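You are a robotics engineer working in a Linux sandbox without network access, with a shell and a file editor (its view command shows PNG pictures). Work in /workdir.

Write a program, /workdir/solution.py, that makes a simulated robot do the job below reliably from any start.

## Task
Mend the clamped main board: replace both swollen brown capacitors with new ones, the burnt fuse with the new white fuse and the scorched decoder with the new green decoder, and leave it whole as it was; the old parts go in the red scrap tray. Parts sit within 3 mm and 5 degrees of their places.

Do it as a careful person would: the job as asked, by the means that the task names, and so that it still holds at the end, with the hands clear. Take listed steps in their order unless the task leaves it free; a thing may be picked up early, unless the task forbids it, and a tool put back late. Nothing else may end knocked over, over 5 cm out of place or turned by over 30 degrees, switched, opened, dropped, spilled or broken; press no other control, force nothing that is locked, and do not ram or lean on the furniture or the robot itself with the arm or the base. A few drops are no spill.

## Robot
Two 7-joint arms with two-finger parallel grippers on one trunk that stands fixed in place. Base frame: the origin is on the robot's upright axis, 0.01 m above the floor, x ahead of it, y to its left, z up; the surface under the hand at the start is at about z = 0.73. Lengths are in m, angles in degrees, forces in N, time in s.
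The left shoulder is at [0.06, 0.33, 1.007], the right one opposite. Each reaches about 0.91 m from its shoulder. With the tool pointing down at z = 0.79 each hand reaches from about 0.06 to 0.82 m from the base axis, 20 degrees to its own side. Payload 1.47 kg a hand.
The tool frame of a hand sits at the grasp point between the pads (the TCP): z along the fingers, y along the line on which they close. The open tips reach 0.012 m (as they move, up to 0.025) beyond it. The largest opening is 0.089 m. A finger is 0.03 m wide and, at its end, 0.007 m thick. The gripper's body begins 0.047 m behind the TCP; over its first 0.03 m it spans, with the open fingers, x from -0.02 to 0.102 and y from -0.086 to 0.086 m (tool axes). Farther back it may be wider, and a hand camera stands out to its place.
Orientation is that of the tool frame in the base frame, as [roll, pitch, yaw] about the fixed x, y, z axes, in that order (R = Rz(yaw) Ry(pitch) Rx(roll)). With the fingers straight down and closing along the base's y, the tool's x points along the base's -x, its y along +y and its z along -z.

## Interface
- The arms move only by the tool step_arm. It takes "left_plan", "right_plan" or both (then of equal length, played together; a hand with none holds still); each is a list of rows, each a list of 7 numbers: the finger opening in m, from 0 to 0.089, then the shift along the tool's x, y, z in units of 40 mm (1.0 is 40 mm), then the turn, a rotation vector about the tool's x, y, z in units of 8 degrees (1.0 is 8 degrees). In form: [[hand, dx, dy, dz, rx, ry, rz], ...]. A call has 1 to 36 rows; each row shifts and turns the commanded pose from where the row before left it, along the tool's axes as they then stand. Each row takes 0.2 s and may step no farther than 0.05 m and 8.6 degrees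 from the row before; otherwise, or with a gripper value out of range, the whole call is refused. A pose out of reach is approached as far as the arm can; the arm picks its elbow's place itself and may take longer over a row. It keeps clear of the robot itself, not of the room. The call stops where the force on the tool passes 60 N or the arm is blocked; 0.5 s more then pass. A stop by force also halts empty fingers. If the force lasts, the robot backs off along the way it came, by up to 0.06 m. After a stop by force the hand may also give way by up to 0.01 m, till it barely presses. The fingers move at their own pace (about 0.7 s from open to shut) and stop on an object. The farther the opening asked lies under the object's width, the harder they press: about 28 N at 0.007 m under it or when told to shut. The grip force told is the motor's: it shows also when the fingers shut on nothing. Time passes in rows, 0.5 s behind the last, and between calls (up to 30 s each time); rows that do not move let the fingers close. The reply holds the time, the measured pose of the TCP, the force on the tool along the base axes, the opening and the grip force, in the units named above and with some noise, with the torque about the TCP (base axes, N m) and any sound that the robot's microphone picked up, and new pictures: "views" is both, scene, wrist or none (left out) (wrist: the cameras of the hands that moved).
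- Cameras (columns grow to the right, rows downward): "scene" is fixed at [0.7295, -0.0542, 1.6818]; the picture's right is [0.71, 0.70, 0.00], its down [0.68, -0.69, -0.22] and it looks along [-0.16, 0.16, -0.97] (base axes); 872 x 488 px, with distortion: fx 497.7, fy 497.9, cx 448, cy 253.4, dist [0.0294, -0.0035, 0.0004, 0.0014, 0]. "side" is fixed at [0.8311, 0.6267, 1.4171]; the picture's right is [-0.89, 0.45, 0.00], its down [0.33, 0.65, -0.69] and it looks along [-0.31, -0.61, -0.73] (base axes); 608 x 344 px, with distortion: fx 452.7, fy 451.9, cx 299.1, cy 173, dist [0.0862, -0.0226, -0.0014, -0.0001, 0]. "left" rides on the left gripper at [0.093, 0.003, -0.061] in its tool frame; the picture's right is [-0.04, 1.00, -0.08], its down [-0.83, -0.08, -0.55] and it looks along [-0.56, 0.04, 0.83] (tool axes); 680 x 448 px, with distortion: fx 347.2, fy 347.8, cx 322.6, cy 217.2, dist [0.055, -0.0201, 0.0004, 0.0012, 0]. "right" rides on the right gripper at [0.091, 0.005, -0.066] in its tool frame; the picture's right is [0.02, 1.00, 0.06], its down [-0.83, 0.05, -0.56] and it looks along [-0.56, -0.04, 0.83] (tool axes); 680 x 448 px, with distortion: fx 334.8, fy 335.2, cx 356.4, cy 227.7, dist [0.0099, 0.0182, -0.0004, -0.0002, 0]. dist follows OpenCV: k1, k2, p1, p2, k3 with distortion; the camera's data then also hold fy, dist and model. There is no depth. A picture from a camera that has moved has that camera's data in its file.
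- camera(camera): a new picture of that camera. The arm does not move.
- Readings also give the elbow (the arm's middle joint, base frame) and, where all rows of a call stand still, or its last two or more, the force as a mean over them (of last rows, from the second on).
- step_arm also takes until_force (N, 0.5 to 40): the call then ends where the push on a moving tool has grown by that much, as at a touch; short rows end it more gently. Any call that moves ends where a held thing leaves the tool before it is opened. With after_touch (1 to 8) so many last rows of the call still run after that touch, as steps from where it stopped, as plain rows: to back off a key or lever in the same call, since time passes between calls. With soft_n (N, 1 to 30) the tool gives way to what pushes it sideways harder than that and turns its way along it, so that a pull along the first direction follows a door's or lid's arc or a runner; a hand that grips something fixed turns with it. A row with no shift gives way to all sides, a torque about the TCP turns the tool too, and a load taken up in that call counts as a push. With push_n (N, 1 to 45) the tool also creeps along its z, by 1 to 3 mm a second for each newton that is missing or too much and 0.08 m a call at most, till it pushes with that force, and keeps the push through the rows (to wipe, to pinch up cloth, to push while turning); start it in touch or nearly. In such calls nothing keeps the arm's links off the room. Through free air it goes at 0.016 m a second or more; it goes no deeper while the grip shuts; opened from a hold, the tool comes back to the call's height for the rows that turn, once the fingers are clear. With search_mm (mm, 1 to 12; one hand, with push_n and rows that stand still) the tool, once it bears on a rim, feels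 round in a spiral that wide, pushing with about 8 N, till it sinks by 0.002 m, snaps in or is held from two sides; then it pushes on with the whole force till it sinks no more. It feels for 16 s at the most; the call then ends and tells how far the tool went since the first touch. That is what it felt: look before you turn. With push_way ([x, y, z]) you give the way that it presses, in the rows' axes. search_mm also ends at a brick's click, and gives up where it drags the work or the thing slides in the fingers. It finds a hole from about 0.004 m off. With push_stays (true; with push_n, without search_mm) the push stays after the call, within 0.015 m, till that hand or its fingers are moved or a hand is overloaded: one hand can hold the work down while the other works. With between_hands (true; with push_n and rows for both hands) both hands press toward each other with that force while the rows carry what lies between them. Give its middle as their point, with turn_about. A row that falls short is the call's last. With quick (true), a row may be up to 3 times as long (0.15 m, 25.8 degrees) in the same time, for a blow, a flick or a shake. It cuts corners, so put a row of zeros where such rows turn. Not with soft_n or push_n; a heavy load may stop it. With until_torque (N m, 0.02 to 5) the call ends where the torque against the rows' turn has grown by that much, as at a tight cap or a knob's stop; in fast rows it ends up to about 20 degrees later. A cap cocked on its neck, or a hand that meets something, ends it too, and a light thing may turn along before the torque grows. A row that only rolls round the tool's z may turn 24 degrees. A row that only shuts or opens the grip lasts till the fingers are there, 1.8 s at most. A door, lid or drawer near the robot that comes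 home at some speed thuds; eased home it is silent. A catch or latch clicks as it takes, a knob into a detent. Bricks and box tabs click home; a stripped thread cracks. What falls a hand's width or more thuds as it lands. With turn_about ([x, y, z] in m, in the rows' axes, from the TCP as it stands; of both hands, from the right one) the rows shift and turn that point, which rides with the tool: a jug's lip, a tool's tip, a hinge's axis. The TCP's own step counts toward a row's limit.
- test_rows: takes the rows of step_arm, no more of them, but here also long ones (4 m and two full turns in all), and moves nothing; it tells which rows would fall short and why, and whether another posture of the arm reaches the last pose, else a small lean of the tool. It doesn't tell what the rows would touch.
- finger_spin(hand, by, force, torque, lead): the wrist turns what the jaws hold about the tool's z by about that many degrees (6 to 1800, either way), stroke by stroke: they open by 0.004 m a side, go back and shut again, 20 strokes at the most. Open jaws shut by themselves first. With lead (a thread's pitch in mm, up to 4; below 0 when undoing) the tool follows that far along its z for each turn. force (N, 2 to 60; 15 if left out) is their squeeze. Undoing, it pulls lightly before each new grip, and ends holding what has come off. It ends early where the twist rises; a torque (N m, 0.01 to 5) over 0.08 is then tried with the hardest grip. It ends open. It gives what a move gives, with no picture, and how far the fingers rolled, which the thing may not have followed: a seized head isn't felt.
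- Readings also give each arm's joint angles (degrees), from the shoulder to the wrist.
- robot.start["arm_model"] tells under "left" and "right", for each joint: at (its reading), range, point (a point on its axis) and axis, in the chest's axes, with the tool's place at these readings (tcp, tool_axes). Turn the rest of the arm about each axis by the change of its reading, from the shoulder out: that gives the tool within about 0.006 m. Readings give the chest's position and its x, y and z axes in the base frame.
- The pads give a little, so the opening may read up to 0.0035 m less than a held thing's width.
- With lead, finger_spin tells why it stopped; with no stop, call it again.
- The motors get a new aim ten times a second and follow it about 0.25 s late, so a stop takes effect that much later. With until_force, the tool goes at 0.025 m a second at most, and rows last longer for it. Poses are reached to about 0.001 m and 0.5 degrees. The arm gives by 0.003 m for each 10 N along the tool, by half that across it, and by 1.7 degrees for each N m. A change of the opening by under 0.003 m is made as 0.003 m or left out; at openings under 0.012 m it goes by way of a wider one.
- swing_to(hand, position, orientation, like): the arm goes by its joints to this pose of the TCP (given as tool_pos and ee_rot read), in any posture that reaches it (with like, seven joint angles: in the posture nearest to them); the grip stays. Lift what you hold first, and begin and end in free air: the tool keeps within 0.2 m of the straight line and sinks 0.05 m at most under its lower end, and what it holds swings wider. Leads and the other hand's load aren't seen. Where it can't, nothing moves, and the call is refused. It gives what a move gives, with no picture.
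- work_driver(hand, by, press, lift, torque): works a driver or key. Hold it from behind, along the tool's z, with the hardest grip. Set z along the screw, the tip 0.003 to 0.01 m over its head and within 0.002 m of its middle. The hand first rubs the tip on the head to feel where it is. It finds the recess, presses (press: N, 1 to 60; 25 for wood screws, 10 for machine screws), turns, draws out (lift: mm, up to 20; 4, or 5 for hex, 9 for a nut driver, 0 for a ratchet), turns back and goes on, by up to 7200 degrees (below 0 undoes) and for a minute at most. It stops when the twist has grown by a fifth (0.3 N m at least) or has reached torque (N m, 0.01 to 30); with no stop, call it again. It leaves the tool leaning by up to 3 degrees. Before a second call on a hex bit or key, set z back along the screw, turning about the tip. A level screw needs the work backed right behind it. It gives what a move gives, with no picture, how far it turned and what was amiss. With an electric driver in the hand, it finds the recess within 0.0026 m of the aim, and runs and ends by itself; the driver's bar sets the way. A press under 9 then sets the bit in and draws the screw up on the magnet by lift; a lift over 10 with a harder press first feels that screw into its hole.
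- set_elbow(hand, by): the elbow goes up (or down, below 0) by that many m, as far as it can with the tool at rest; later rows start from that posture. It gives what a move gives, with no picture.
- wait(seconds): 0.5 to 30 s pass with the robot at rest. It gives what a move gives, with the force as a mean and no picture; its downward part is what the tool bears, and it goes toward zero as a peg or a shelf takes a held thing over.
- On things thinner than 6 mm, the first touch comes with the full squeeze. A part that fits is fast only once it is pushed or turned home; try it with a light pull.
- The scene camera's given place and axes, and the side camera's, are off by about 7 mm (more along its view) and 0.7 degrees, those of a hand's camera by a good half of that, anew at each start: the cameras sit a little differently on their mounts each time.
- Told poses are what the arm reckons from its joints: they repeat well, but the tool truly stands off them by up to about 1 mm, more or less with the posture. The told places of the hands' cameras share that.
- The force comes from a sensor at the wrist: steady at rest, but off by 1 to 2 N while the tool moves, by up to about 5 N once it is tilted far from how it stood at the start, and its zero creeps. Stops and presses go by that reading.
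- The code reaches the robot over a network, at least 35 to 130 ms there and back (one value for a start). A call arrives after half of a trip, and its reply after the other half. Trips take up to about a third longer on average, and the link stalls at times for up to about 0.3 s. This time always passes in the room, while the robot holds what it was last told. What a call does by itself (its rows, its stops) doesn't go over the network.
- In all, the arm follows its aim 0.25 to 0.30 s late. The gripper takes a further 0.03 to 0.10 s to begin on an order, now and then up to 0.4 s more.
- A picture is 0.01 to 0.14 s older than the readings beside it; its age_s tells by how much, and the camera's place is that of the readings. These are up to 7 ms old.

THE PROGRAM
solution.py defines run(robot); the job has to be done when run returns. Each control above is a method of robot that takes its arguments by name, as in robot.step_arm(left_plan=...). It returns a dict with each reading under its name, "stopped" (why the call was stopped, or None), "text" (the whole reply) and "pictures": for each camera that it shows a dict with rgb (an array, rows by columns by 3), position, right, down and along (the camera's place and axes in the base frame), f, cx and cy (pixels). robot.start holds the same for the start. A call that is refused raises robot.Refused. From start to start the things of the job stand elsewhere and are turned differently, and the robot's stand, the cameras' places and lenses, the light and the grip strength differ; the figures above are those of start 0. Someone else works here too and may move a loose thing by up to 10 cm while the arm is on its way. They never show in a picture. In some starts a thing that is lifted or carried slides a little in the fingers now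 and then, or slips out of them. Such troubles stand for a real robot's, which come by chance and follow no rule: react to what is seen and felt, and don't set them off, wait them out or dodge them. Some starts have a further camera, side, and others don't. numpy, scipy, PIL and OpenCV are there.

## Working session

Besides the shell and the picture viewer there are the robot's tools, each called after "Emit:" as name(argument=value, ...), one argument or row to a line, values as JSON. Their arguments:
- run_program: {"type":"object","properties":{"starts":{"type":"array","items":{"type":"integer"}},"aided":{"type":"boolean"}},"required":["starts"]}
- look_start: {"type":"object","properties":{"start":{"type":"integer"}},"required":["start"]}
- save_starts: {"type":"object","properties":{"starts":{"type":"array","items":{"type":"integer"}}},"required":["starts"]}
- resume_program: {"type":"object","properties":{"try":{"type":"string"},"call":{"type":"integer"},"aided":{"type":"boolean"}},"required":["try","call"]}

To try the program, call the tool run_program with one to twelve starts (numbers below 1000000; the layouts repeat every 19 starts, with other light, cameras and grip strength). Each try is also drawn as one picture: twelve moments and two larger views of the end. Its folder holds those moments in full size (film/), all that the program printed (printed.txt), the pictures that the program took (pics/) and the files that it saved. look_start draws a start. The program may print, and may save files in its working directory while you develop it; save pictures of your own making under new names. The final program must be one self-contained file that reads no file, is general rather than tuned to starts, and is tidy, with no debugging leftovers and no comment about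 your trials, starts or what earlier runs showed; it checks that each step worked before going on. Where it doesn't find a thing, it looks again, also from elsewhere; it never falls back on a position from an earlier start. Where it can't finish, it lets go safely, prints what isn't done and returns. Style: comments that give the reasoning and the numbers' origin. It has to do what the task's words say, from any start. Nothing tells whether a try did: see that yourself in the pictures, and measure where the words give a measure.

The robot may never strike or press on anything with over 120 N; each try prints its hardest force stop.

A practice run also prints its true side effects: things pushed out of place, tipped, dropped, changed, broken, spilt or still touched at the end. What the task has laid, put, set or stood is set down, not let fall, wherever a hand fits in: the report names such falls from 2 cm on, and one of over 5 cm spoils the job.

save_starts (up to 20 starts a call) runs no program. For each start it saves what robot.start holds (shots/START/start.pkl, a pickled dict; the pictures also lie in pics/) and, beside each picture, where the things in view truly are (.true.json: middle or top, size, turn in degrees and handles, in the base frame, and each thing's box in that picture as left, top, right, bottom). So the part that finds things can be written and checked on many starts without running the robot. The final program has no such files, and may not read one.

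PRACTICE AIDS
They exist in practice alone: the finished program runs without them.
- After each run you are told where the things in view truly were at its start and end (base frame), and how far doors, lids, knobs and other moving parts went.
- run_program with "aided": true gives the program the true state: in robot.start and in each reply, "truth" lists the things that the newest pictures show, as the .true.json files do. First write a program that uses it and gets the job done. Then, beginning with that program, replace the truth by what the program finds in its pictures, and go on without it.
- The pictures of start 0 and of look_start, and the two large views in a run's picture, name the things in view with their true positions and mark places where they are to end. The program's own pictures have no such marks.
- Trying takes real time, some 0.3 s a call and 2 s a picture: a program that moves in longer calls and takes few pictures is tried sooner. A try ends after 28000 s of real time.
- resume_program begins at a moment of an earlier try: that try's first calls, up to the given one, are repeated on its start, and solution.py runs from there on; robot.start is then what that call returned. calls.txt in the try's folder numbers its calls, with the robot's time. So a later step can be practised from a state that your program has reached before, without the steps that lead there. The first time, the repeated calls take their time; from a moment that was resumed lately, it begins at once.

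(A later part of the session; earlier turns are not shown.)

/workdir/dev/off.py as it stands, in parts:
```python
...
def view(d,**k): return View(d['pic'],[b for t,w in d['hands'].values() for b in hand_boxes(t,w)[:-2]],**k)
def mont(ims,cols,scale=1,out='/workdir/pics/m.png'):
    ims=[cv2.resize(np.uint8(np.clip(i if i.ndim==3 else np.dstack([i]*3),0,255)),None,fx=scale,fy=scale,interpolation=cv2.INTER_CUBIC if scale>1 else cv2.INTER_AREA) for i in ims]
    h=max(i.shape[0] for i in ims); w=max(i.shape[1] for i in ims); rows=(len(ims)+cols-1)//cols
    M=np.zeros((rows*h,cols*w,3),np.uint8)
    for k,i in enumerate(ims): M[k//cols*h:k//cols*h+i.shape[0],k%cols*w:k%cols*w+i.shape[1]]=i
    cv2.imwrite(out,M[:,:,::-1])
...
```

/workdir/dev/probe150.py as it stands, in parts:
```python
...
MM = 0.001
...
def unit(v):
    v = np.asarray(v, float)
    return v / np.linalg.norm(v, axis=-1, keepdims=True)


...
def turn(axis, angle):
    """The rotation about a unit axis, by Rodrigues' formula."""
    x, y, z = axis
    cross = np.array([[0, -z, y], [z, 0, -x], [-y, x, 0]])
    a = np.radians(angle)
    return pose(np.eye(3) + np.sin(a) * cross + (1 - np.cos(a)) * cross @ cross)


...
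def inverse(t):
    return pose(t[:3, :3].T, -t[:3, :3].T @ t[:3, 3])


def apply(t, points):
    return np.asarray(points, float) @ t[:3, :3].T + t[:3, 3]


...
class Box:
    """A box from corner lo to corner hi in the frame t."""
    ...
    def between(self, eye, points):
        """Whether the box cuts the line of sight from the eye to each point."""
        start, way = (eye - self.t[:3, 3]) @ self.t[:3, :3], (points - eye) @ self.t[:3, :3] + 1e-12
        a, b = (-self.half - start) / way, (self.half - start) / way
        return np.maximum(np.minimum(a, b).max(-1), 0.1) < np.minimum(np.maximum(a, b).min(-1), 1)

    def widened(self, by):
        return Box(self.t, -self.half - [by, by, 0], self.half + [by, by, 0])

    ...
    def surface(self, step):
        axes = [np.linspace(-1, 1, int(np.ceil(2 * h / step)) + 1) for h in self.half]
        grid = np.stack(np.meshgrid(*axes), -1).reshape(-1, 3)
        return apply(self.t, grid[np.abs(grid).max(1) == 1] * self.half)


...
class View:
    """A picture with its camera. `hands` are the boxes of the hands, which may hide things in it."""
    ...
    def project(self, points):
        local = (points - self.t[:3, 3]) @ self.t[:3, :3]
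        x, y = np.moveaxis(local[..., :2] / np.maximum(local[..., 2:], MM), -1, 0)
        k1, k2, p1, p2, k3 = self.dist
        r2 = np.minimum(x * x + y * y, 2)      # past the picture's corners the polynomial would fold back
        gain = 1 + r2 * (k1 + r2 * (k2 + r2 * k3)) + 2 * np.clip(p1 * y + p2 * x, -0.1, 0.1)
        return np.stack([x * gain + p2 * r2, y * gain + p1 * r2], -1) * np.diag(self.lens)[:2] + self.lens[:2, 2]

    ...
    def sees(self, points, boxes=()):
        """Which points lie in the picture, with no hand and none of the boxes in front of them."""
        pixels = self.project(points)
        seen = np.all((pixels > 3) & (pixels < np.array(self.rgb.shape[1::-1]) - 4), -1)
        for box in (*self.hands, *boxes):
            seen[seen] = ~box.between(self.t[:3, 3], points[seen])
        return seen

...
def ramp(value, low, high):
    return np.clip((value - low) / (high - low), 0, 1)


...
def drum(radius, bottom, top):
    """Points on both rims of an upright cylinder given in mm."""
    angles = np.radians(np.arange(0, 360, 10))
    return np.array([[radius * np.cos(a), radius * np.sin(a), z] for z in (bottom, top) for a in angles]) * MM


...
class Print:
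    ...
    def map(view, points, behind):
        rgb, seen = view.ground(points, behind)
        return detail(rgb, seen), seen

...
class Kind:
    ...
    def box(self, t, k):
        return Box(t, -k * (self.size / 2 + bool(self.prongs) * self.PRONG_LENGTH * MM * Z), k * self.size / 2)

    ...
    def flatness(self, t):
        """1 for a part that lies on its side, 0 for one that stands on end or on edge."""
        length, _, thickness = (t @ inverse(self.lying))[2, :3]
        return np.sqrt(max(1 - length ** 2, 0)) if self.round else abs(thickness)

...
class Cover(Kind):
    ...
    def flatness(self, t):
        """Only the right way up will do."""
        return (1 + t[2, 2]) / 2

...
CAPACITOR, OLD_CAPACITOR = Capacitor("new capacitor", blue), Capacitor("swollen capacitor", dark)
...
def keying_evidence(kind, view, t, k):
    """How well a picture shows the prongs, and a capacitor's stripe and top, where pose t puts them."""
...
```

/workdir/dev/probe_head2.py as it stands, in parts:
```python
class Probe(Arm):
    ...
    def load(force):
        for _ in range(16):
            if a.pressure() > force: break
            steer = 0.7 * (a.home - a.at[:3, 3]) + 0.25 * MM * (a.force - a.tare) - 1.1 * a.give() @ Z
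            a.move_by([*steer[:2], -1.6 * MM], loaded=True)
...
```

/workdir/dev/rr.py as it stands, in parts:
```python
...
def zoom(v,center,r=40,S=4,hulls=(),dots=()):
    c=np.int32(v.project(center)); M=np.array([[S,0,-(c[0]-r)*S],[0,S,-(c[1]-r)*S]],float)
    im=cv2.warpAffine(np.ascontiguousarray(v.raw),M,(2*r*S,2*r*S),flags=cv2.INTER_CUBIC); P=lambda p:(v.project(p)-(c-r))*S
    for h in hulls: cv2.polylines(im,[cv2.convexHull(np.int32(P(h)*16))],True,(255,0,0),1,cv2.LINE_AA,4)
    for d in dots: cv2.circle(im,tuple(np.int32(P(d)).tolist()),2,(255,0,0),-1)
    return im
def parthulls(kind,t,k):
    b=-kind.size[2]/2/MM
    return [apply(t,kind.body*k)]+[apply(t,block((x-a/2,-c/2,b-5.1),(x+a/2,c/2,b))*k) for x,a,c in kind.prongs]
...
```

```bash
cd /workdir/dev && cat > h5.py <<'E'
from rr import *
def mk(d):
    v=View.__new__(View); v.__dict__.update(d); hs=[]
    for h in d['hands']:
        b=Box.__new__(Box); b.__dict__.update(h); hs.append(b)
    v.hands=hs; return v
cases=pickle.load(open('cases_key.pkl','rb'))
for c in cases: c['vs']=[mk(d) for d in c['vs']]
TURNS=[turn(X,end)@turn(Z,roll) for end in (0,180) for roll in range(0,360,10)]
if __name__=='__main__':
    out=[]
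    for n,c in enumerate(cases):
        ev=np.array([[keying_evidence(CAPACITOR,v,c['t']@T,c['k']) for T in TURNS] for v in c['vs']])
        out.append(ev)
    pickle.dump(out,open(sys.argv[1],'wb'))
E
cat > h6.py <<'E'
from h5 import *
out=pickle.load(open(sys.argv[1],'rb')); ms=[]
for n,(c,ev) in enumerate(zip(cases,out)):
    s=ev[:2].sum(0); m=s[:36].max()-s[36:].max(); s3=ev.sum(0); m3=s3[:36].max()-s3[36:].max()
    lab=np.sign(c['truth'][:3,2]@c['t'][:3,2]) if c['truth'] is not None else 0
    ms.append(m*(lab or np.sign(m3)))
    if ms[-1]<float(sys.argv[2]): print(n,c['name'],c['ns'],'lab',lab,c['sure'],'m %.2f m3 %.2f'%(m,m3),'flat %.2f'%CAPACITOR.flatness(c['t']),'eye',np.round([unit(apply(inverse(c['t']),v.t[:3,3]))[2] for v in c['vs']],2))
print(np.percentile(ms,[1,3,5,10,25,50]))
E
time python h5.py ev_old.pkl && python h6.py ev_old.pkl 0.7
```

```text
2 014_start1 [216, 218] lab 0 0 m 0.15 m3 0.65 flat 1.00 eye [ 0.4  0.5 -0.4]
5 014_start1 [322, 324] lab 0 0 m -0.35 m3 0.75 flat 1.00 eye [-0.47 -0.56  0.31]
6 014_start1 [333, 335] lab 0 0 m 0.76 m3 -1.91 flat 1.00 eye [-0.29 -0.64  0.35]
19 014_start5 [138, 140] lab 0 0 m -0.56 m3 2.67 flat 1.00 eye [-0.02  0.36 -0.65]
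21 014_start5 [238, 240] lab 0 0 m 0.68 m3 1.95 flat 1.00 eye [ 0.1   0.19 -0.64]
23 014_start5 [378, 380] lab 0 0 m 0.69 m3 3.34 flat 1.00 eye [ 0.04  0.19 -0.64]
24 014_start6 [134, 136] lab 0 0 m 0.61 m3 1.98 flat 1.00 eye [ 0.12 -0.24 -0.57]
26 014_start6 [174, 176] lab 0 0 m 0.27 m3 1.95 flat 1.00 eye [-0.03 -0.29 -0.69]
29 014_start6 [328, 330] lab 0 0 m 0.27 m3 1.64 flat 0.99 eye [-0.06  0.08 -0.7 ]
43 020_start13 [132, 134] lab 0 0 m 0.26 m3 1.61 flat 1.00 eye [ 0.13  0.51 -0.4 ]
49 020_start14 [133, 135] lab 0 0 m 1.17 m3 -0.55 flat 1.00 eye [-0.18 -0.54  0.42]
66 020_start18 [139, 141] lab 0 0 m 0.25 m3 3.64 flat 1.00 eye [ 0.08  0.48 -0.58]
74 021_start1 [339, 341] lab 1.0 2 m 0.51 m3 2.33 flat 1.00 eye [-0.09  0.23 -0.64]
88 021_start5 [200, 202] lab 0 0 m 0.29 m3 -1.24 flat 1.00 eye [ 0.02 -0.35  0.55]
99 026_start101 [226, 228] lab 0 0 m 0.66 m3 1.49 flat 1.00 eye [ 0.08 -0.34  0.38]
114 026_start105 [220, 222] lab 0 0 m 0.67 m3 3.47 flat 1.00 eye [-0.04  0.41 -0.55]
119 026_start106 [344, 346] lab 0 0 m 0.41 m3 1.32 flat 0.99 eye [-0.06  0.08  0.54]
120 026_start106 [373, 375] lab 1.0 2 m 0.39 m3 1.58 flat 1.00 eye [ 0.07  0.23 -0.65]
122 026_start107 [168, 170] lab 1.0 2 m 0.59 m3 2.08 flat 1.00 eye [-0.02 -0.3  -0.61]
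123 026_start107 [270, 272] lab 1.0 2 m 0.46 m3 2.01 flat 1.00 eye [ 0.17  0.5  -0.62]
131 027_start106 [282, 284] lab 0 0 m 0.46 m3 1.27 flat 1.00 eye [0.02 0.15 0.53]
133 027_start106 [334, 336] lab 0 0 m 0.34 m3 0.34 flat 1.00 eye [0.07 0.23]
134 027_start106 [341, 343] lab 0 0 m 0.49 m3 2.62 flat 1.00 eye [ 0.06  0.46 -0.42]
136 027_start106 [471, 473] lab 1.0 2 m 0.59 m3 2.14 flat 1.00 eye [ 0.07  0.23 -0.65]
143 027_start109 [248, 250] lab 0 0 m 0.42 m3 -1.51 flat 1.00 eye [-0.17 -0.54  0.52]
144 027_start109 [266, 268] lab 0 0 m 0.48 m3 -1.02 flat 1.00 eye [-0.18 -0.54  0.37]
145 027_start109 [284, 286] lab 0 0 m 0.83 m3 -0.82 flat 1.00 eye [-0.19 -0.54  0.38]
150 027_start109 [390, 392] lab 0 0 m 0.08 m3 -1.46 flat 0.99 eye [-0.08 -0.44  0.58]
151 027_start109 [410, 412] lab 0 0 m 0.03 m3 -1.53 flat 1.00 eye [-0.18 -0.54  0.38]
154 028_start105 [185, 187] lab 0 0 m 0.62 m3 3.51 flat 1.00 eye [-0.04  0.41 -0.55]
158 028_start108 [167, 169] lab 0 0 m 0.40 m3 2.11 flat 1.00 eye [ 0.22  0.56 -0.41]
164 028_start109 [277, 279] lab 0 0 m 0.50 m3 -1.23 flat 1.00 eye [-0.17 -0.54  0.4 ]
182 029_start112 [587, 589] lab 0 0 m 0.55 m3 2.07 flat 1.00 eye [-0.06 -0.22 -0.67]
186 029_start113 [289, 291] lab 0 0 m 0.36 m3 1.97 flat 1.00 eye [ 0.08  0.42 -0.52]
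202 030_start116 [150, 152] lab 0 0 m 0.96 m3 -1.04 flat 1.00 eye [-0.08 -0.4   0.39]
204 030_start116 [283, 285] lab 0 0 m 0.50 m3 0.93 flat 1.00 eye [ 0.12  0.43 -0.42]
213 030_start119 [129, 131] lab 1.0 2 m 0.44 m3 2.83 flat 1.00 eye [ 0.    0.38 -0.66]
245 032_start127 [144, 146] lab 0 0 m 0.14 m3 1.96 flat 1.00 eye [ 0.14  0.45 -0.42]
268 039_start145 [151, 153] lab 0 0 m 0.66 m3 2.15 flat 1.00 eye [ 0.14  0.47 -0.45]
270 039_start145 [286, 288] lab 1.0 2 m 0.45 m3 2.50 flat 1.00 eye [ 0.07  0.43 -0.66]
271 039_start151 [151, 153] lab 0 0 m -0.00 m3 -0.05 flat 1.00 eye [-0.14 -0.48  0.02]
280 045_start109 [140, 142] lab 0 0 m 0.71 m3 -0.99 flat 1.00 eye [-0.17 -0.49  0.4 ]
282 045_start109 [192, 194] lab -1.0 1 m 0.11 m3 -0.69 flat 1.00 eye [-0.04 -0.17 -0.64]
283 045_start109 [222, 224] lab -1.0 1 m 0.11 m3 -0.70 flat 1.00 eye [-0.05 -0.17 -0.64]
284 045_start109 [253, 255] lab -1.0 1 m 0.10 m3 -0.73 flat 1.00 eye [-0.05 -0.17 -0.64]
285 045_start109 [283, 285] lab 0 0 m 0.12 m3 1.12 flat 1.00 eye [-0.05 -0.17 -0.64]
292 045_start145 [286, 288] lab 0 0 m 0.47 m3 1.56 flat 1.00 eye [ 0.07  0.43 -0.66]
293 045_start145 [305, 307] lab 0 0 m 0.41 m3 0.81 flat 1.00 eye [ 0.35  0.43 -0.05]
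294 045_start145 [334, 336] lab -1.0 1 m 0.03 m3 -1.05 flat 1.00 eye [ 0.08  0.28 -0.64]
[-0.76 -0.35 -0.04  0.41  0.96  1.46]
real	7m27.984s
user	7m25.427s
sys	0m0.738s
```

```bash
cd /workdir/dev && cat > h7.py <<'E'
from h5 import *
ims=[]
for n in map(int,sys.argv[1:]):
    c=cases[n]
    for i in range(3):
        if i>=len(c['vs']): ims.append(np.zeros((10,10,3))); continue
        v=c['vs'][i]; d=np.linalg.norm(v.t[:3,3]-c['t'][:3,3]); r=int(8.5/d)
        im=zoom(v,c['t'][:3,3],r,4,dots=[apply(c['t'],-.027*Z)]); im=cv2.resize(im,(170,170),interpolation=cv2.INTER_AREA)
        if not i: cv2.putText(im,str(n),(2,14),0,.5,(255,255,0),1)
        ims.append(im)
mont(ims,9)
E
python h7.py 2 5 6 19 26 29 43 49 66 88 143 150 164 202 245 271 280 294
```

```text
(no output)
```

View /workdir/pics/m.png

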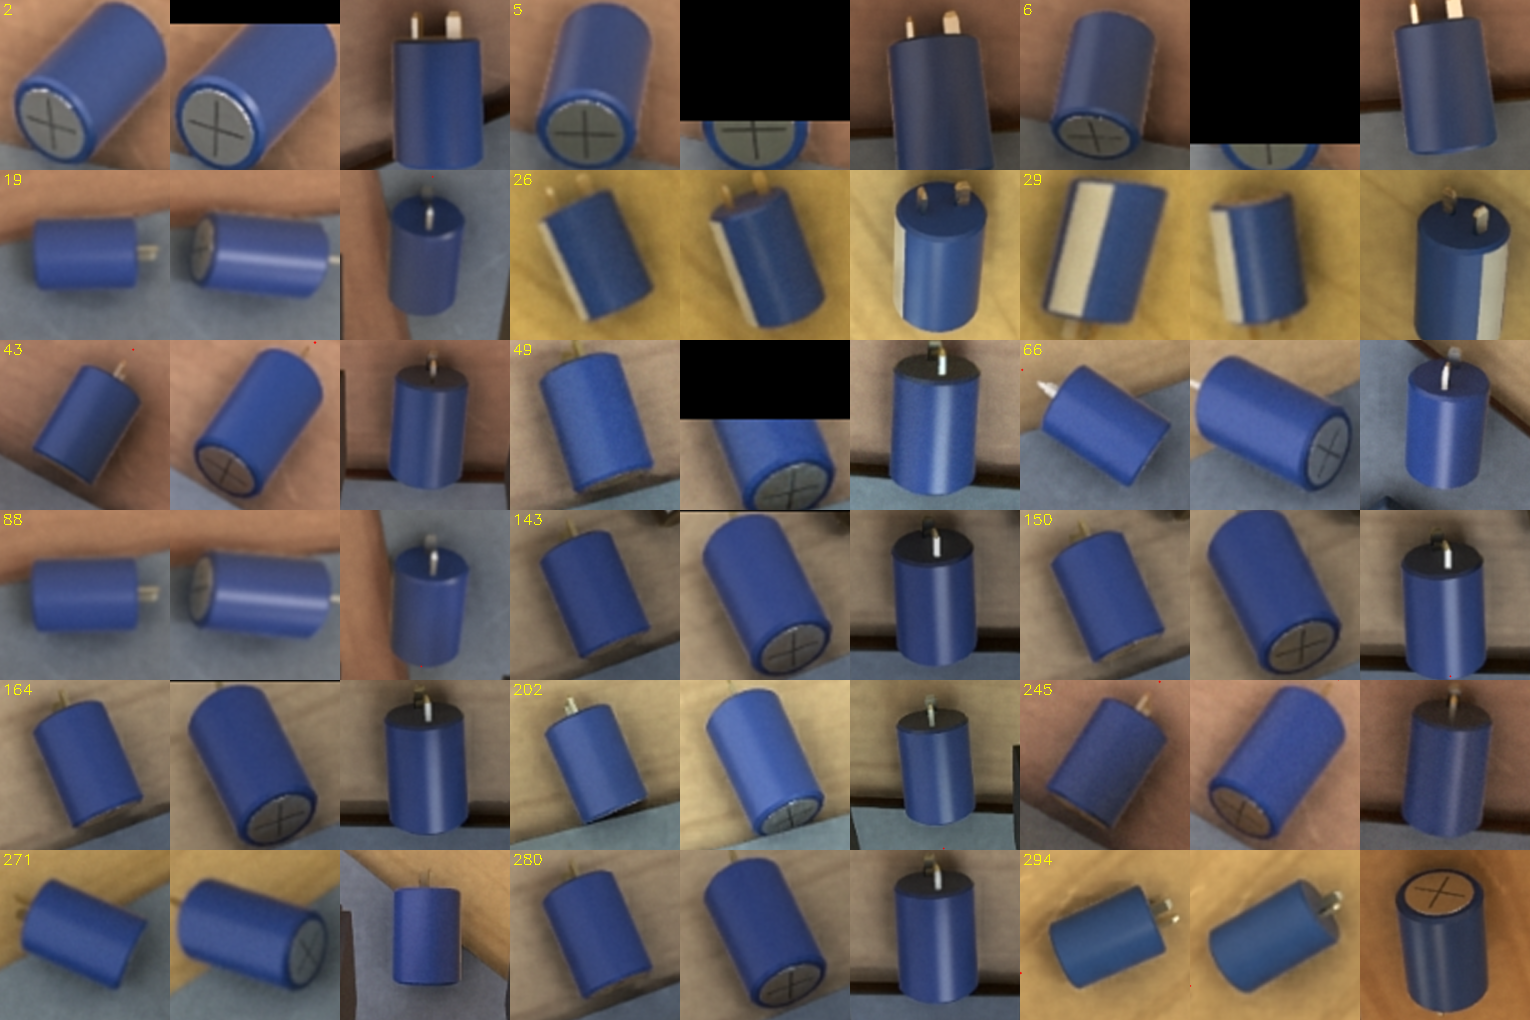

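```bash
cd /workdir/dev && cat > h8.py <<'E'
from h5 import *
from multiprocessing import Pool
kind=CAPACITOR
def terms(view,t,k):
    eye, bottom = apply(inverse(t), view.t[:3, 3]), -kind.size[2] / 2 / MM
    across = unit(np.cross(Z, eye)); pixel = np.linalg.norm(eye) / view.lens[0, 0] / k / MM
    def colours(points, behind=()):
        points = apply(t, np.asarray(points) * k * MM)
        return view.colours(view.project(points)), view.sees(points, behind)
    body = [Box(t, -k * kind.size / 2, k * kind.size / 2)]; pr=0
    for x, size_x, size_y in kind.prongs:
        half = (abs(across[0]) * size_x + abs(across[1]) * size_y) / 2
        line = np.linspace((x, 0, bottom - 1.5), (x, 0, bottom - 4.5), 6)
        for side in (-across, across):
            (inner, outer), seen = colours([line + side * max(half - 1.5 * pixel, 0), line + side * (half + 1.5 * pixel)], body)
            contrast = seen.all(0) @ np.log((inner + 15) / (outer + 15)) / len(line)
            pr += min(np.sqrt(np.mean(contrast ** 2)), 0.8)
    st=[]
    for side in (-1, 1):
        outs = np.array([turn(Z, 180 + side * angle)[:3, 0] for angle in np.linspace(16.5, 28.5, 5)])
        lines = np.array([outs * 8.25 + z * Z for z in range(-9, 8, 2)])
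        (inner, outer), seen = colours([lines - side * across * 1.2 * pixel, lines + side * across * 1.2 * pixel])
        seen = seen.all((0, 2))
        steps=seen @ np.log((inner[..., 0] + 15) / (outer[..., 0] + 15))/ max(seen.sum(), 1)
        st.append(np.r_[steps,outs@unit(eye*[1,1,0]),8.25*(1-abs(outs@across))/pixel,seen.sum()])
    return pr,st
def face(view,t,k):
    eye=apply(inverse(t), view.t[:3, 3]); ring = drum(1, 0, 0)[:36] / MM
    def colours(points):
        points = apply(t, np.asarray(points) * k * MM)
        return view.colours(view.project(points)), view.sees(points)
    rgb, seen = colours([ring * 8.25 + z * Z for z in range(-9, 10, 3)]); seen &= ring @ unit(eye * [1, 1, 0]) > 0.35
    return dict(eye=unit(eye),sleeve=rgb[seen],end=colours([ring*r+kind.TOP*np.sign(eye[2])*Z for r in (3,4,5,7.4)]),ring=ring)
def work(n):
    c=cases[n]; o=[]
    for v in c['vs']:
        pts=kind.box(c['t'],c['k']).widened(.008).surface(.004)
        v.hands=[h for h in v.hands if h.between(v.t[:3,3],pts).any()]
        r=[terms(v,c['t']@T,c['k']) for T in TURNS]
        o.append(dict(pr=np.array([a for a,b in r]),st=np.array([b for a,b in r]),face=face(v,c['t'],c['k'])))
    return o
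if __name__=='__main__':
    cv2.setNumThreads(0)
    with Pool(2) as p: out=p.map(work,range(len(cases)),5)
    pickle.dump(out,open('terms.pkl','wb'))
E
time OMP_NUM_THREADS=1 python h8.py
```

```text
real	0m38.817s
user	1m15.493s
sys	0m0.435s
```

```bash
cd /workdir/dev && cat > h9.py <<'E'
from h5 import *
out=pickle.load(open('terms.pkl','rb'))
def stripe(o,lo,hi,old=False):
    st=o['st']; steps,facing,margin,n=st[...,:5],st[...,7],st[...,10:15],st[...,15]
    s=steps.max(-1) if old else (steps*ramp(margin,lo,hi)).max(-1)
    w=ramp(facing,.3,.55)*ramp(n,0,4)*(1 if old else ramp(margin[...,2],lo,hi))
    return (w*(2*ramp(s,.1,.4)-1)).sum(-1)
def metal(o):
    f=o['face']; rgb,seen=f['end']
    if not len(f['sleeve']) or not seen[1].any(): return np.nan
    return np.log((np.median(rgb[1][seen[1],0])+15)/(np.percentile(f['sleeve'][:,0],30)+15))
def rim(o):
    f=o['face']; rgb,seen=f['end']; ac=unit(np.cross(Z,f['eye'])); side=abs(f['ring']@ac)>.85
    if not (seen[[2,3]][:,side]).all(): return np.nan
    b=np.log((rgb[...,2]+15)/(rgb[...,0]+15))
    return np.median(b[3][side])-np.median(b[2][side])
S=np.r_[np.ones(36),-np.ones(36)]
def old_metal(o):
    f=o['face']; m=metal(o)
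    return 0 if abs(f['eye'][2])<.25 or np.isnan(m) else np.sign(f['eye'][2])*(ramp(m,0,.5)-.5)*S
def margin(os,f):
    s=sum(f(o) for o in os); return s[:36].max()-s[36:].max()
lab=[]
for n,(c,os) in enumerate(zip(cases,out)):
    m=margin(os,lambda o:o['pr']+stripe(o,3,4.5)+old_metal(o)); l=np.sign(m)
    if c['truth'] is not None and np.sign(c['truth'][:3,2]@c['t'][:3,2])!=l: print('label differs',n,m); l=-l
    elif c['truth'] is None and abs(m)<.9: print('weak',n,'%.2f'%m,end='; ')
    lab.append(l)
lab=np.array(lab); lab[285]=-1
def rep(name,f):
    ms=np.array([margin(os[:2],f) for os in out])*lab
    print(name,np.percentile(ms,[0,1,3,5,10,25,50]),[(int(i),round(float(ms[i]),2)) for i in np.argsort(ms) if ms[i]<.15])
if __name__=='__main__':
  print()
  rep('old',lambda o:o['pr']+stripe(o,0,0,True)+old_metal(o))
  rep('nostripe',lambda o:o['pr']+old_metal(o))
  rep('pr',lambda o:o['pr'])
  for lo,hi in((2,3),(2.5,4),(3,4.5),(4,6)): rep((lo,hi),lambda o:o['pr']+stripe(o,lo,hi)+old_metal(o))
  for a,b in((.1,.17),(.17,.25),(.25,.35),(.35,.5),(.5,1)):
    for top in(1,-1):
        x=np.array([(metal(o),rim(o)) for os,l in zip(out,lab) for o in os if a<top*l*o['face']['eye'][2]<=b])
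        print(a,b,top,len(x),np.nanpercentile(x[:,0],[0,5,50,95,100]),np.nanpercentile(x[:,1],[0,5,50,95,100]))
E
python h9.py
```

```text
weak 2 0.72; weak 5 0.70; weak 9 -0.27; weak 75 0.34; weak 184 0.23; weak 271 -0.44; weak 285 0.52; weak 293 0.81; 
old [-1.62 -0.83 -0.42 -0.1   0.41  0.95  1.45] [(9, -1.62), (49, -1.17), (202, -0.96), (145, -0.83), (6, -0.76), (280, -0.71), (19, -0.56), (164, -0.5), (144, -0.48), (143, -0.42), (5, -0.35), (88, -0.29), (285, -0.12), (283, -0.11), (282, -0.11), (284, -0.1), (150, -0.08), (294, -0.03), (151, -0.03), (271, 0.0), (245, 0.14), (2, 0.15)]
nostripe [-0.9  -0.68 -0.    0.29  0.71  1.28  2.07] [(9, -0.9), (6, -0.87), (145, -0.75), (49, -0.67), (164, -0.4), (280, -0.36), (144, -0.35), (143, -0.15), (202, -0.12), (5, 0.0), (19, 0.04), (2, 0.09), (151, 0.14)]
pr [-0.63 -0.22 -0.09 -0.    0.17  0.64  1.44] [(189, -0.63), (2, -0.5), (6, -0.46), (223, -0.22), (277, -0.19), (137, -0.17), (260, -0.17), (158, -0.17), (145, -0.14), (144, -0.08), (190, -0.08), (293, -0.05), (164, -0.04), (87, -0.03), (151, -0.03), (142, 0.0), (56, 0.02), (49, 0.03), (280, 0.04), (186, 0.05), (150, 0.06), (28, 0.07), (143, 0.08), (9, 0.1), (58, 0.12), (86, 0.12), (201, 0.13), (167, 0.14), (173, 0.14)]
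(2, 3) [-1.07 -0.75 -0.    0.15  0.69  1.26  1.93] [(49, -1.07), (9, -0.93), (6, -0.76), (145, -0.75), (164, -0.43), (280, -0.34), (144, -0.33), (143, -0.16), (202, -0.11), (5, 0.0), (19, 0.05), (2, 0.09), (150, 0.11), (151, 0.12), (271, 0.12)]
(2.5, 4) [-0.93 -0.68 -0.    0.27  0.69  1.27  2.03] [(9, -0.93), (6, -0.82), (145, -0.75), (49, -0.67), (164, -0.43), (280, -0.36), (144, -0.33), (143, -0.16), (202, -0.11), (5, 0.0), (19, 0.04), (2, 0.09), (150, 0.11), (151, 0.12)]
(3, 4.5) [-0.93 -0.68 -0.    0.27  0.69  1.27  2.04] [(9, -0.93), (6, -0.82), (145, -0.75), (49, -0.67), (164, -0.43), (280, -0.36), (144, -0.33), (143, -0.16), (202, -0.11), (5, 0.0), (19, 0.04), (2, 0.09), (150, 0.11), (151, 0.12)]
(4, 6) [-0.93 -0.68 -0.    0.27  0.69  1.27  2.03] [(9, -0.93), (6, -0.82), (145, -0.75), (49, -0.67), (164, -0.43), (280, -0.36), (144, -0.33), (143, -0.16), (202, -0.11), (5, 0.0), (19, 0.04), (2, 0.09), (150, 0.11), (151, 0.12)]
0.1 0.17 1 40 [0.09 0.2  0.48 0.76 0.84] [-0.3  -0.1   0.02  0.12  0.43]
0.1 0.17 -1 29 [-0.02  0.08  0.39  0.64  0.66] [-0.22 -0.16 -0.07 -0.01  0.04]
0.17 0.25 1 32 [0.27 0.29 0.52 0.78 0.79] [-0.04  0.01  0.09  0.25  0.32]
0.17 0.25 -1 29 [-0.05 -0.03  0.23  0.57  0.6 ] [-0.19 -0.18 -0.09  0.12  0.21]
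0.25 0.35 1 55 [-0.24  0.24  0.63  0.81  0.93] [-0.1   0.07  0.2   0.41  0.51]
0.25 0.35 -1 35 [-0.25 -0.19  0.13  0.34  0.37] [-0.46 -0.34 -0.18 -0.01  0.17]
0.35 0.5 1 116 [-0.28  0.17  0.49  0.85  0.96] [-0.15  0.11  0.28  0.56  0.62]
0.35 0.5 -1 111 [-0.58 -0.32 -0.04  0.14  0.47] [-0.54 -0.4  -0.2  -0.    0.28]
0.5 1 1 40 [-0.21  0.07  0.43  0.84  0.88] [-0.    0.17  0.36  0.65  0.7 ]
0.5 1 -1 201 [-0.87 -0.54 -0.3   0.07  0.65] [-0.71 -0.43 -0.19  0.01  0.35]
```

```bash
cd /workdir/dev && cat > h7.py <<'E'
from h5 import *
ims=[]
for n in map(int,sys.argv[1:]):
    c=cases[n]; print(n,c['name'],e(c['t']),e(c['was']))
    for i in range(3):
        if i>=len(c['vs']): ims.append(np.zeros((10,10,3))); continue
        v=c['vs'][i]; d=np.linalg.norm(v.t[:3,3]-c['t'][:3,3]); r=int(10/d)
        im=zoom(v,c['t'][:3,3],r,4,parthulls(CAPACITOR,c['t'],c['k'])[:1]); im=cv2.resize(im,(250,250),interpolation=cv2.INTER_AREA)
        if not i: cv2.putText(im,str(n),(2,14),0,.5,(255,255,0),1)
        ims.append(im)
mont(ims,6)
E
python h7.py 280 143 49 9 202 6 19 75; grep -i "capacitor" ../runs/045_start109/*.txt | grep -v "log.txt\|printed" | head; ls ../runs/045_start109; sed -n 1,111p ../src/b3_bench.py
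```

```text
280 045_start109 (array([709. , 105.9, 747.8]), array([-43.5,  90. , -41.7])) (array([709. , 105.9, 747.8]), array([90., 10., 92.]))
143 027_start109 (array([709.1, 105.6, 747.8]), array([-29.8,  90. , -28.3])) (array([710.6, 105.4, 744.1]), array([85., 13., 91.]))
49 020_start14 (array([705.9, 105.6, 747.9]), array([16.7, 90. , 18.3])) (array([707.4, 105.2, 743.6]), array([84., -8., 93.]))
9 014_start2 (array([798.1, 134.6, 748.4]), array([  9.9, -83.4, 172.3])) (array([798.1, 134.6, 748.7]), array([  7., -84., 175.]))
202 030_start116 (array([798. , 135.5, 749.6]), array([-144.8,   90. , -141.2])) (array([798. , 135.5, 749.6]), array([-90.,   0., -86.]))
6 014_start1 (array([716.9, -32.4, 761.2]), array([94.7, 16.1, 98.5])) (array([716.8, -32.4, 761.1]), array([95., 16., 99.]))
19 014_start5 (array([700.1,  83.9, 760.8]), array([-28.8,  90. ,  46. ])) (array([700.2,  83.9, 760.5]), array([ 90., -68., 165.]))
75 021_start2 (array([798.7, 135. , 748. ]), array([-2.4, 90. ,  0.5])) (array([798.6, 135. , 748.2]), array([-81.,   7., -86.]))
calls.txt
film
film.png
log.txt
pics
printed.txt
rec.pkl
solution.py


# ---------------------------------------------------------------- the bench

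class Seat:
    """A place on the board: the kinds that come out of it and go into it, and their middle in mm."""

    def __init__(self, old, new, place):
        self.old, self.new, self.place = old, new, np.array(place) * MM
        self.holds = old
        self.tight = False      # whether an arm was too weak to pull its part out
        self.unsure = False     # whether a part may have slipped into it unseen


class Bench:
    """What is known of the things on the table. The board's frame lies in the middle of its top,
    with x toward the shield cover; the mat's likewise, with x toward the tray. The shapes of board and mat
    are pairs of box corners in these frames, in mm at k = 1, read off close-up pictures."""

    PLATE = block((-76, -45.8, -0.5), (76, 45.8, 0))
    TRAY_FLOOR, MAT_TOP, TABLE_TOP = -16.8, -19.2, -25.35
    CLAMP = (((-80, -50, MAT_TOP), (80, 50, -12)), ((-76, -46, -12), (76, 46, 0)))
    FITTINGS = (((-21, 10, 0), (-7, 24, 2.5)), ((32, -44, 0), (68, -25, 11)),                     # chip, jacks
                ((-58, -26, 0), (-42, -17, 5.5)), ((-58, 18, 0), (-42, 27, 5.5)),                 # sockets
                ((21, 10, 0), (52, 17, 5.5)))
    CLIPS = (((-15.5, -34.2, 0), (-9.3, -25.8, 11)), ((5.3, -34.2, 0), (11.5, -25.8, 11)))
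    MAT = ((-250, -79.5, TABLE_TOP - MAT_TOP), (250, 79.5, 0))
    HOLDERS = (((-187.5, 36, 0), (-172.5, 44, 8.4)), ((-141.5, 36, 0), (-126.5, 44, 8.4)),        # pink, on the mat
               ((-193.2, -21, 0), (-188.8, -9, 8.4)), ((-175.2, -21, 0), (-170.8, -9, 8.4)),
               ((-142.5, -22.2, 0), (-114.5, -15.8, 8.4)))
    TRAY = np.array([51.5, 43.5, 22]) * MM     # half its length and width, and its height

    def __init__(self):
        # Until the survey, only the height counts: the table is at about 0.73 and the clamp 3 cm high.
        self.board, self.k = shift((0.6, 0, 0.77)), 1.28
        self.capacitors = [Seat(OLD_CAPACITOR, CAPACITOR, (-50.3, y, 16.9)) for y in (22.8, -21.3)]
        self.fuse = Seat(OLD_FUSE, FUSE, (-2.2, -29.1, 7.4))
        self.decoder = Seat(OLD_DECODER, DECODER, (36.1, 13.65, 13.9))
        self.cover = Seat(COVER, COVER, (36.1, 13.65, 13.65))
        self.seats = [*self.capacitors, self.fuse, self.decoder, self.cover]
        self.mat = self.tray = self.tray_size = self.board_print = self.cover_print = None
        self.loose = []      # (kind, pose) of the parts that were last seen lying about

    def level(self, height):
        """The z of a height that is given over the board's top, in mm at k = 1."""
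        return self.board[2, 3] + height * self.k * MM

    def boxes(self, t, corners):
        return [Box(t, *np.multiply(pair, self.k * MM)) for pair in corners]

    def seated(self, seat):
        return self.board @ shift(seat.place * self.k)

    def on_board(self, but=()):
        """All that stands on the board, but for some seats' parts. The fuse's grips are made to fit its clips."""
        boxes = self.boxes(self.board, self.FITTINGS + self.CLIPS * (self.fuse not in but))
        filled = [seat for seat in self.seats if seat.holds and seat not in but]
        return boxes + [seat.holds.box(self.seated(seat), self.k) for seat in filled]

    def tray_box(self, margin=0.0):
        """The tray as a solid."""
        return Box(self.tray, (self.tray_size + margin) * [-1, -1, 0], self.tray_size + margin)

    def tray_walls(self):
        x, y, z = self.tray_size
        return [Box(self.tray, (s * x, s * y, 0), corner) for s in (-1, 1)
                for corner in ((s * (x - 4 * MM), -s * y, z), (-s * x, s * (y - 4 * MM), z))]

    def fixtures(self, but=()):
        """All that stands on the mat."""
        boxes = self.boxes(self.board, self.CLAMP) + self.on_board(but)
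        return boxes if self.mat is None else boxes + self.boxes(self.mat, self.HOLDERS) + self.tray_walls()

    def obstacles(self, margin=0.0, but=()):
        """All that a hand must keep off, widened by the margin, but for some seats' parts."""
        boxes = [Box(shift(self.level(self.TABLE_TOP) * Z), (-2, -2, -1), (2, 2, 0))] + self.fixtures(but)
        if self.mat is not None:
            boxes += self.boxes(self.mat, [self.MAT])
        boxes += [kind.extent(t, self.k) for kind, t in self.loose]
        return [box.widened(margin) for box in boxes]

    def has_room(self, box):
        """Whether a box stays out of the mat and what stands on it, as far as their places are known."""
        points, others = box.surface(0.005), self.fixtures() + self.boxes(self.mat, [self.MAT])
        return all(other.distance(points).min() > -1.5 * MM for other in others)

    def off_mat(self, points):
        return beyond(self.mat, np.multiply(self.MAT[1][:2], self.k * MM), points)

    def over_board(self, points, margin=0.0):
        return beyond(self.board, self.PLATE.max(0)[:2] * self.k, points) < margin

    def in_tray(self, points):
        return beyond(self.tray, self.tray_size[:2], points) < -4 * MM

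    def cluttered(self, points):
        """Where colour alone does not single out a part: on or by the board, and in the tray."""
        return self.over_board(points, 0.025) | self.in_tray(points)

    def onto_ground(self, points):
        """The points on the board, the tray's floor, the mat or the table that lie under these. No part
        is so thin that it could lie on the table with its middle within 2 mm of the mat."""
        height = np.select([self.over_board(points), self.in_tray(points), self.off_mat(points) < 2 * MM],
                           [0, self.TRAY_FLOOR, self.MAT_TOP], self.TABLE_TOP)
        return points * [1, 1, 0] + np.multiply.outer(self.level(height), Z)

    def laid_flat(self, kind, t):
        """The pose of a part that lies flat on the ground under pose t."""
        middle = self.onto_ground(t[:3, 3]) + kind.footprint[2] * self.k / 2 * Z
        return pose(turn(Z, heading(kind.rest_frame(t)[:3, 0])), middle) @ kind.lying
```

View /workdir/pics/m.png

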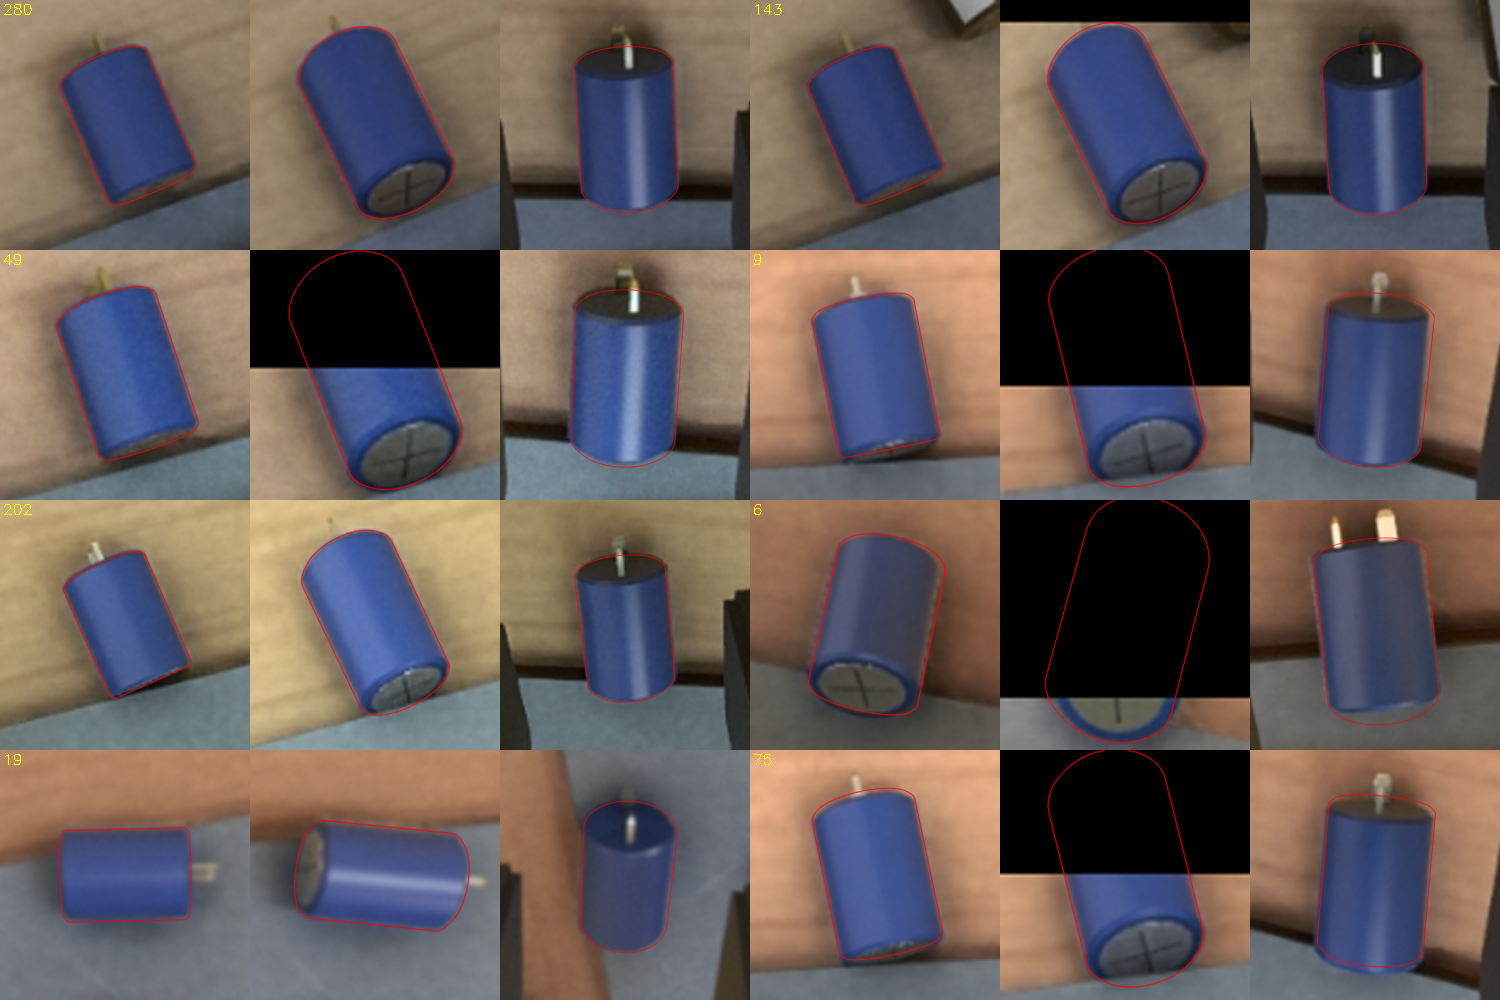

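```bash
cd /workdir/dev && cat > h10.py <<'E'
from h9 import *
print()
def rim2(o,th=.85):
    f=o['face']; rgb,seen=f['end']; ac=unit(np.cross(Z,f['eye'])); side=(abs(f['ring']@ac)>th)&seen[[2,3]].all(0)
    if not side.any(): return np.nan
    b=np.log((rgb[...,2]+15)/(rgb[...,0]+15))
    return np.mean((b[3]-b[2])[side])
def comb(wm,wr,lo,hi,e0=.25,th=.85):
    def f(o):
        z=o['face']['eye'][2]; r=rim2(o,th)
        return wm*old_metal(o)+(0 if abs(z)<e0 or np.isnan(r) else wr*np.sign(z)*(ramp(r,lo,hi)-.5)*S)
    return f
for a in ((1,1,-.1,.2),(0,1,-.1,.2),(0,2,-.1,.2),(0,2,-.15,.25),(0,2,-.15,.25,.15),(0,2,-.2,.3,.15),(0,2,-.2,.3,.15,.7),(0,2,-.2,.3,.25,.7),(0,2,-.25,.25,.15,.7),(1,2,-.2,.3,.15,.7)):
    g=comb(*a); rep(a,lambda o:o['pr']+stripe(o,2.5,4)+g(o))
rep('oldstripe',lambda o:o['pr']+stripe(o,2.5,4,True)+comb(0,2,-.2,.3,.15,.7)(o))
for a,b in((.1,.15),(.15,.25),(.25,.35),(.35,.5),(.5,1)):
    for top in(1,-1):
        x=np.array([rim2(o,.7) for os,l in zip(out,lab) for o in os if a<top*l*o['face']['eye'][2]<=b])
        print(a,b,top,len(x),np.nanpercentile(x,[0,2,10,50,90,98,100]))
E
python h10.py | cut -c1-260
```

```text
weak 2 0.72; weak 5 0.70; weak 9 -0.27; weak 75 0.34; weak 184 0.23; weak 271 -0.44; weak 285 0.52; weak 293 0.81; 
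(1, 1, -0.1, 0.2) [-1.95  0.18  0.52  0.69  1.13  2.16  2.95] [(5, -1.95), (204, -0.2), (9, -0.16)]
(0, 1, -0.1, 0.2) [-1.41  0.17  0.6   0.84  1.06  1.43  2.16] [(5, -1.41), (75, -0.82), (204, -0.67)]
(0, 2, -0.1, 0.2) [-3.36  0.31  0.68  1.08  1.73  2.23  3.1 ] [(5, -3.36), (75, -1.82), (204, -1.67)]
(0, 2, -0.15, 0.25) [-2.88  0.31  0.68  1.09  1.62  2.18  2.93] [(5, -2.88), (75, -1.82), (204, -1.21)]
(0, 2, -0.15, 0.25, 0.15) [-3.05  0.31  1.07  1.57  1.82  2.33  3.13] [(75, -3.05), (5, -2.88), (204, -1.21)]
(0, 2, -0.2, 0.3, 0.15) [-2.81  0.31  1.04  1.45  1.7   2.17  2.96] [(75, -2.81), (5, -2.6), (204, -0.9)]
(0, 2, -0.2, 0.3, 0.15, 0.7) [-2.74  0.32  1.    1.33  1.62  2.14  2.92] [(75, -2.74), (5, -1.29), (204, -0.82)]
(0, 2, -0.2, 0.3, 0.25, 0.7) [-1.82  0.32  0.68  1.06  1.47  1.98  2.74] [(75, -1.82), (5, -1.29), (204, -0.82)]
(0, 2, -0.25, 0.25, 0.15, 0.7) [-3.14  0.32  1.08  1.26  1.68  2.26  2.86] [(75, -3.14), (5, -2.09), (204, -0.42)]
(1, 2, -0.2, 0.3, 0.15, 0.7) [-1.82 -0.25  0.88  1.22  1.8   2.85  3.55] [(5, -1.82), (75, -1.74), (204, -0.35), (9, -0.24)]
oldstripe [-2.41  0.05  0.41  0.86  1.2   1.86  2.33] [(75, -2.41), (5, -1.64), (204, -1.12), (9, 0.06), (213, 0.07)]
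0.1 0.15 1 32 [-0.09 -0.07 -0.03  0.03  0.09  0.18  0.29]
0.1 0.15 -1 25 [-0.18 -0.16 -0.11 -0.07 -0.03  0.01  0.04]
0.15 0.25 1 40 [-0.22 -0.16  0.05  0.12  0.18  0.28  0.29]
0.15 0.25 -1 33 [-0.12 -0.1  -0.07 -0.03  0.02  0.22  0.32]
0.25 0.35 1 55 [-0.1   0.1   0.14  0.23  0.4   0.5   0.52]
0.25 0.35 -1 35 [-0.27 -0.25 -0.17 -0.07  0.02  0.13  0.2 ]
0.35 0.5 1 116 [-0.09  0.04  0.18  0.29  0.48  0.59  0.63]
0.35 0.5 -1 111 [-0.36 -0.33 -0.23 -0.11  0.03  0.11  0.24]
0.5 1 1 40 [0.   0.09 0.15 0.37 0.58 0.66 0.69]
0.5 1 -1 201 [-0.55 -0.44 -0.33 -0.18 -0.    0.08  0.31]
```

```bash
cd /workdir/dev && sed -i "s/c\['k'\])\[:1\])/c['k']))/" h7.py && python h7.py 5 75 204 184 293 213 | cut -c1-120
```

```text
5 014_start1 (array([719.7, -31.2, 755.1]), array([-166.3,   90. , -157.9])) (array([719.8, -31. , 753.8]), array([-106.
75 021_start2 (array([798.7, 135. , 748. ]), array([-2.4, 90. ,  0.5])) (array([798.6, 135. , 748.2]), array([-81.,   7.
204 030_start116 (array([807.1, 250.1, 749.6]), array([-10.4,  90. , 151.3])) (array([807.1, 250.1, 749.6]), array([-90.
184 029_start112 (array([ 614.1, -141.4,  788.1]), array([101.5,  90. , 100.5])) (array([ 614.1, -141.4,  788.1]), array
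293 045_start145 (array([700.8,  35.8, 755.9]), array([175.5,  90. , -83.9])) (array([700.8,  35.8, 755.9]), array([-90.
213 030_start119 (array([701.3,  85. , 760.8]), array([-177.7,   90. , -103. ])) (array([701.3,  85. , 760.8]), array([-
```

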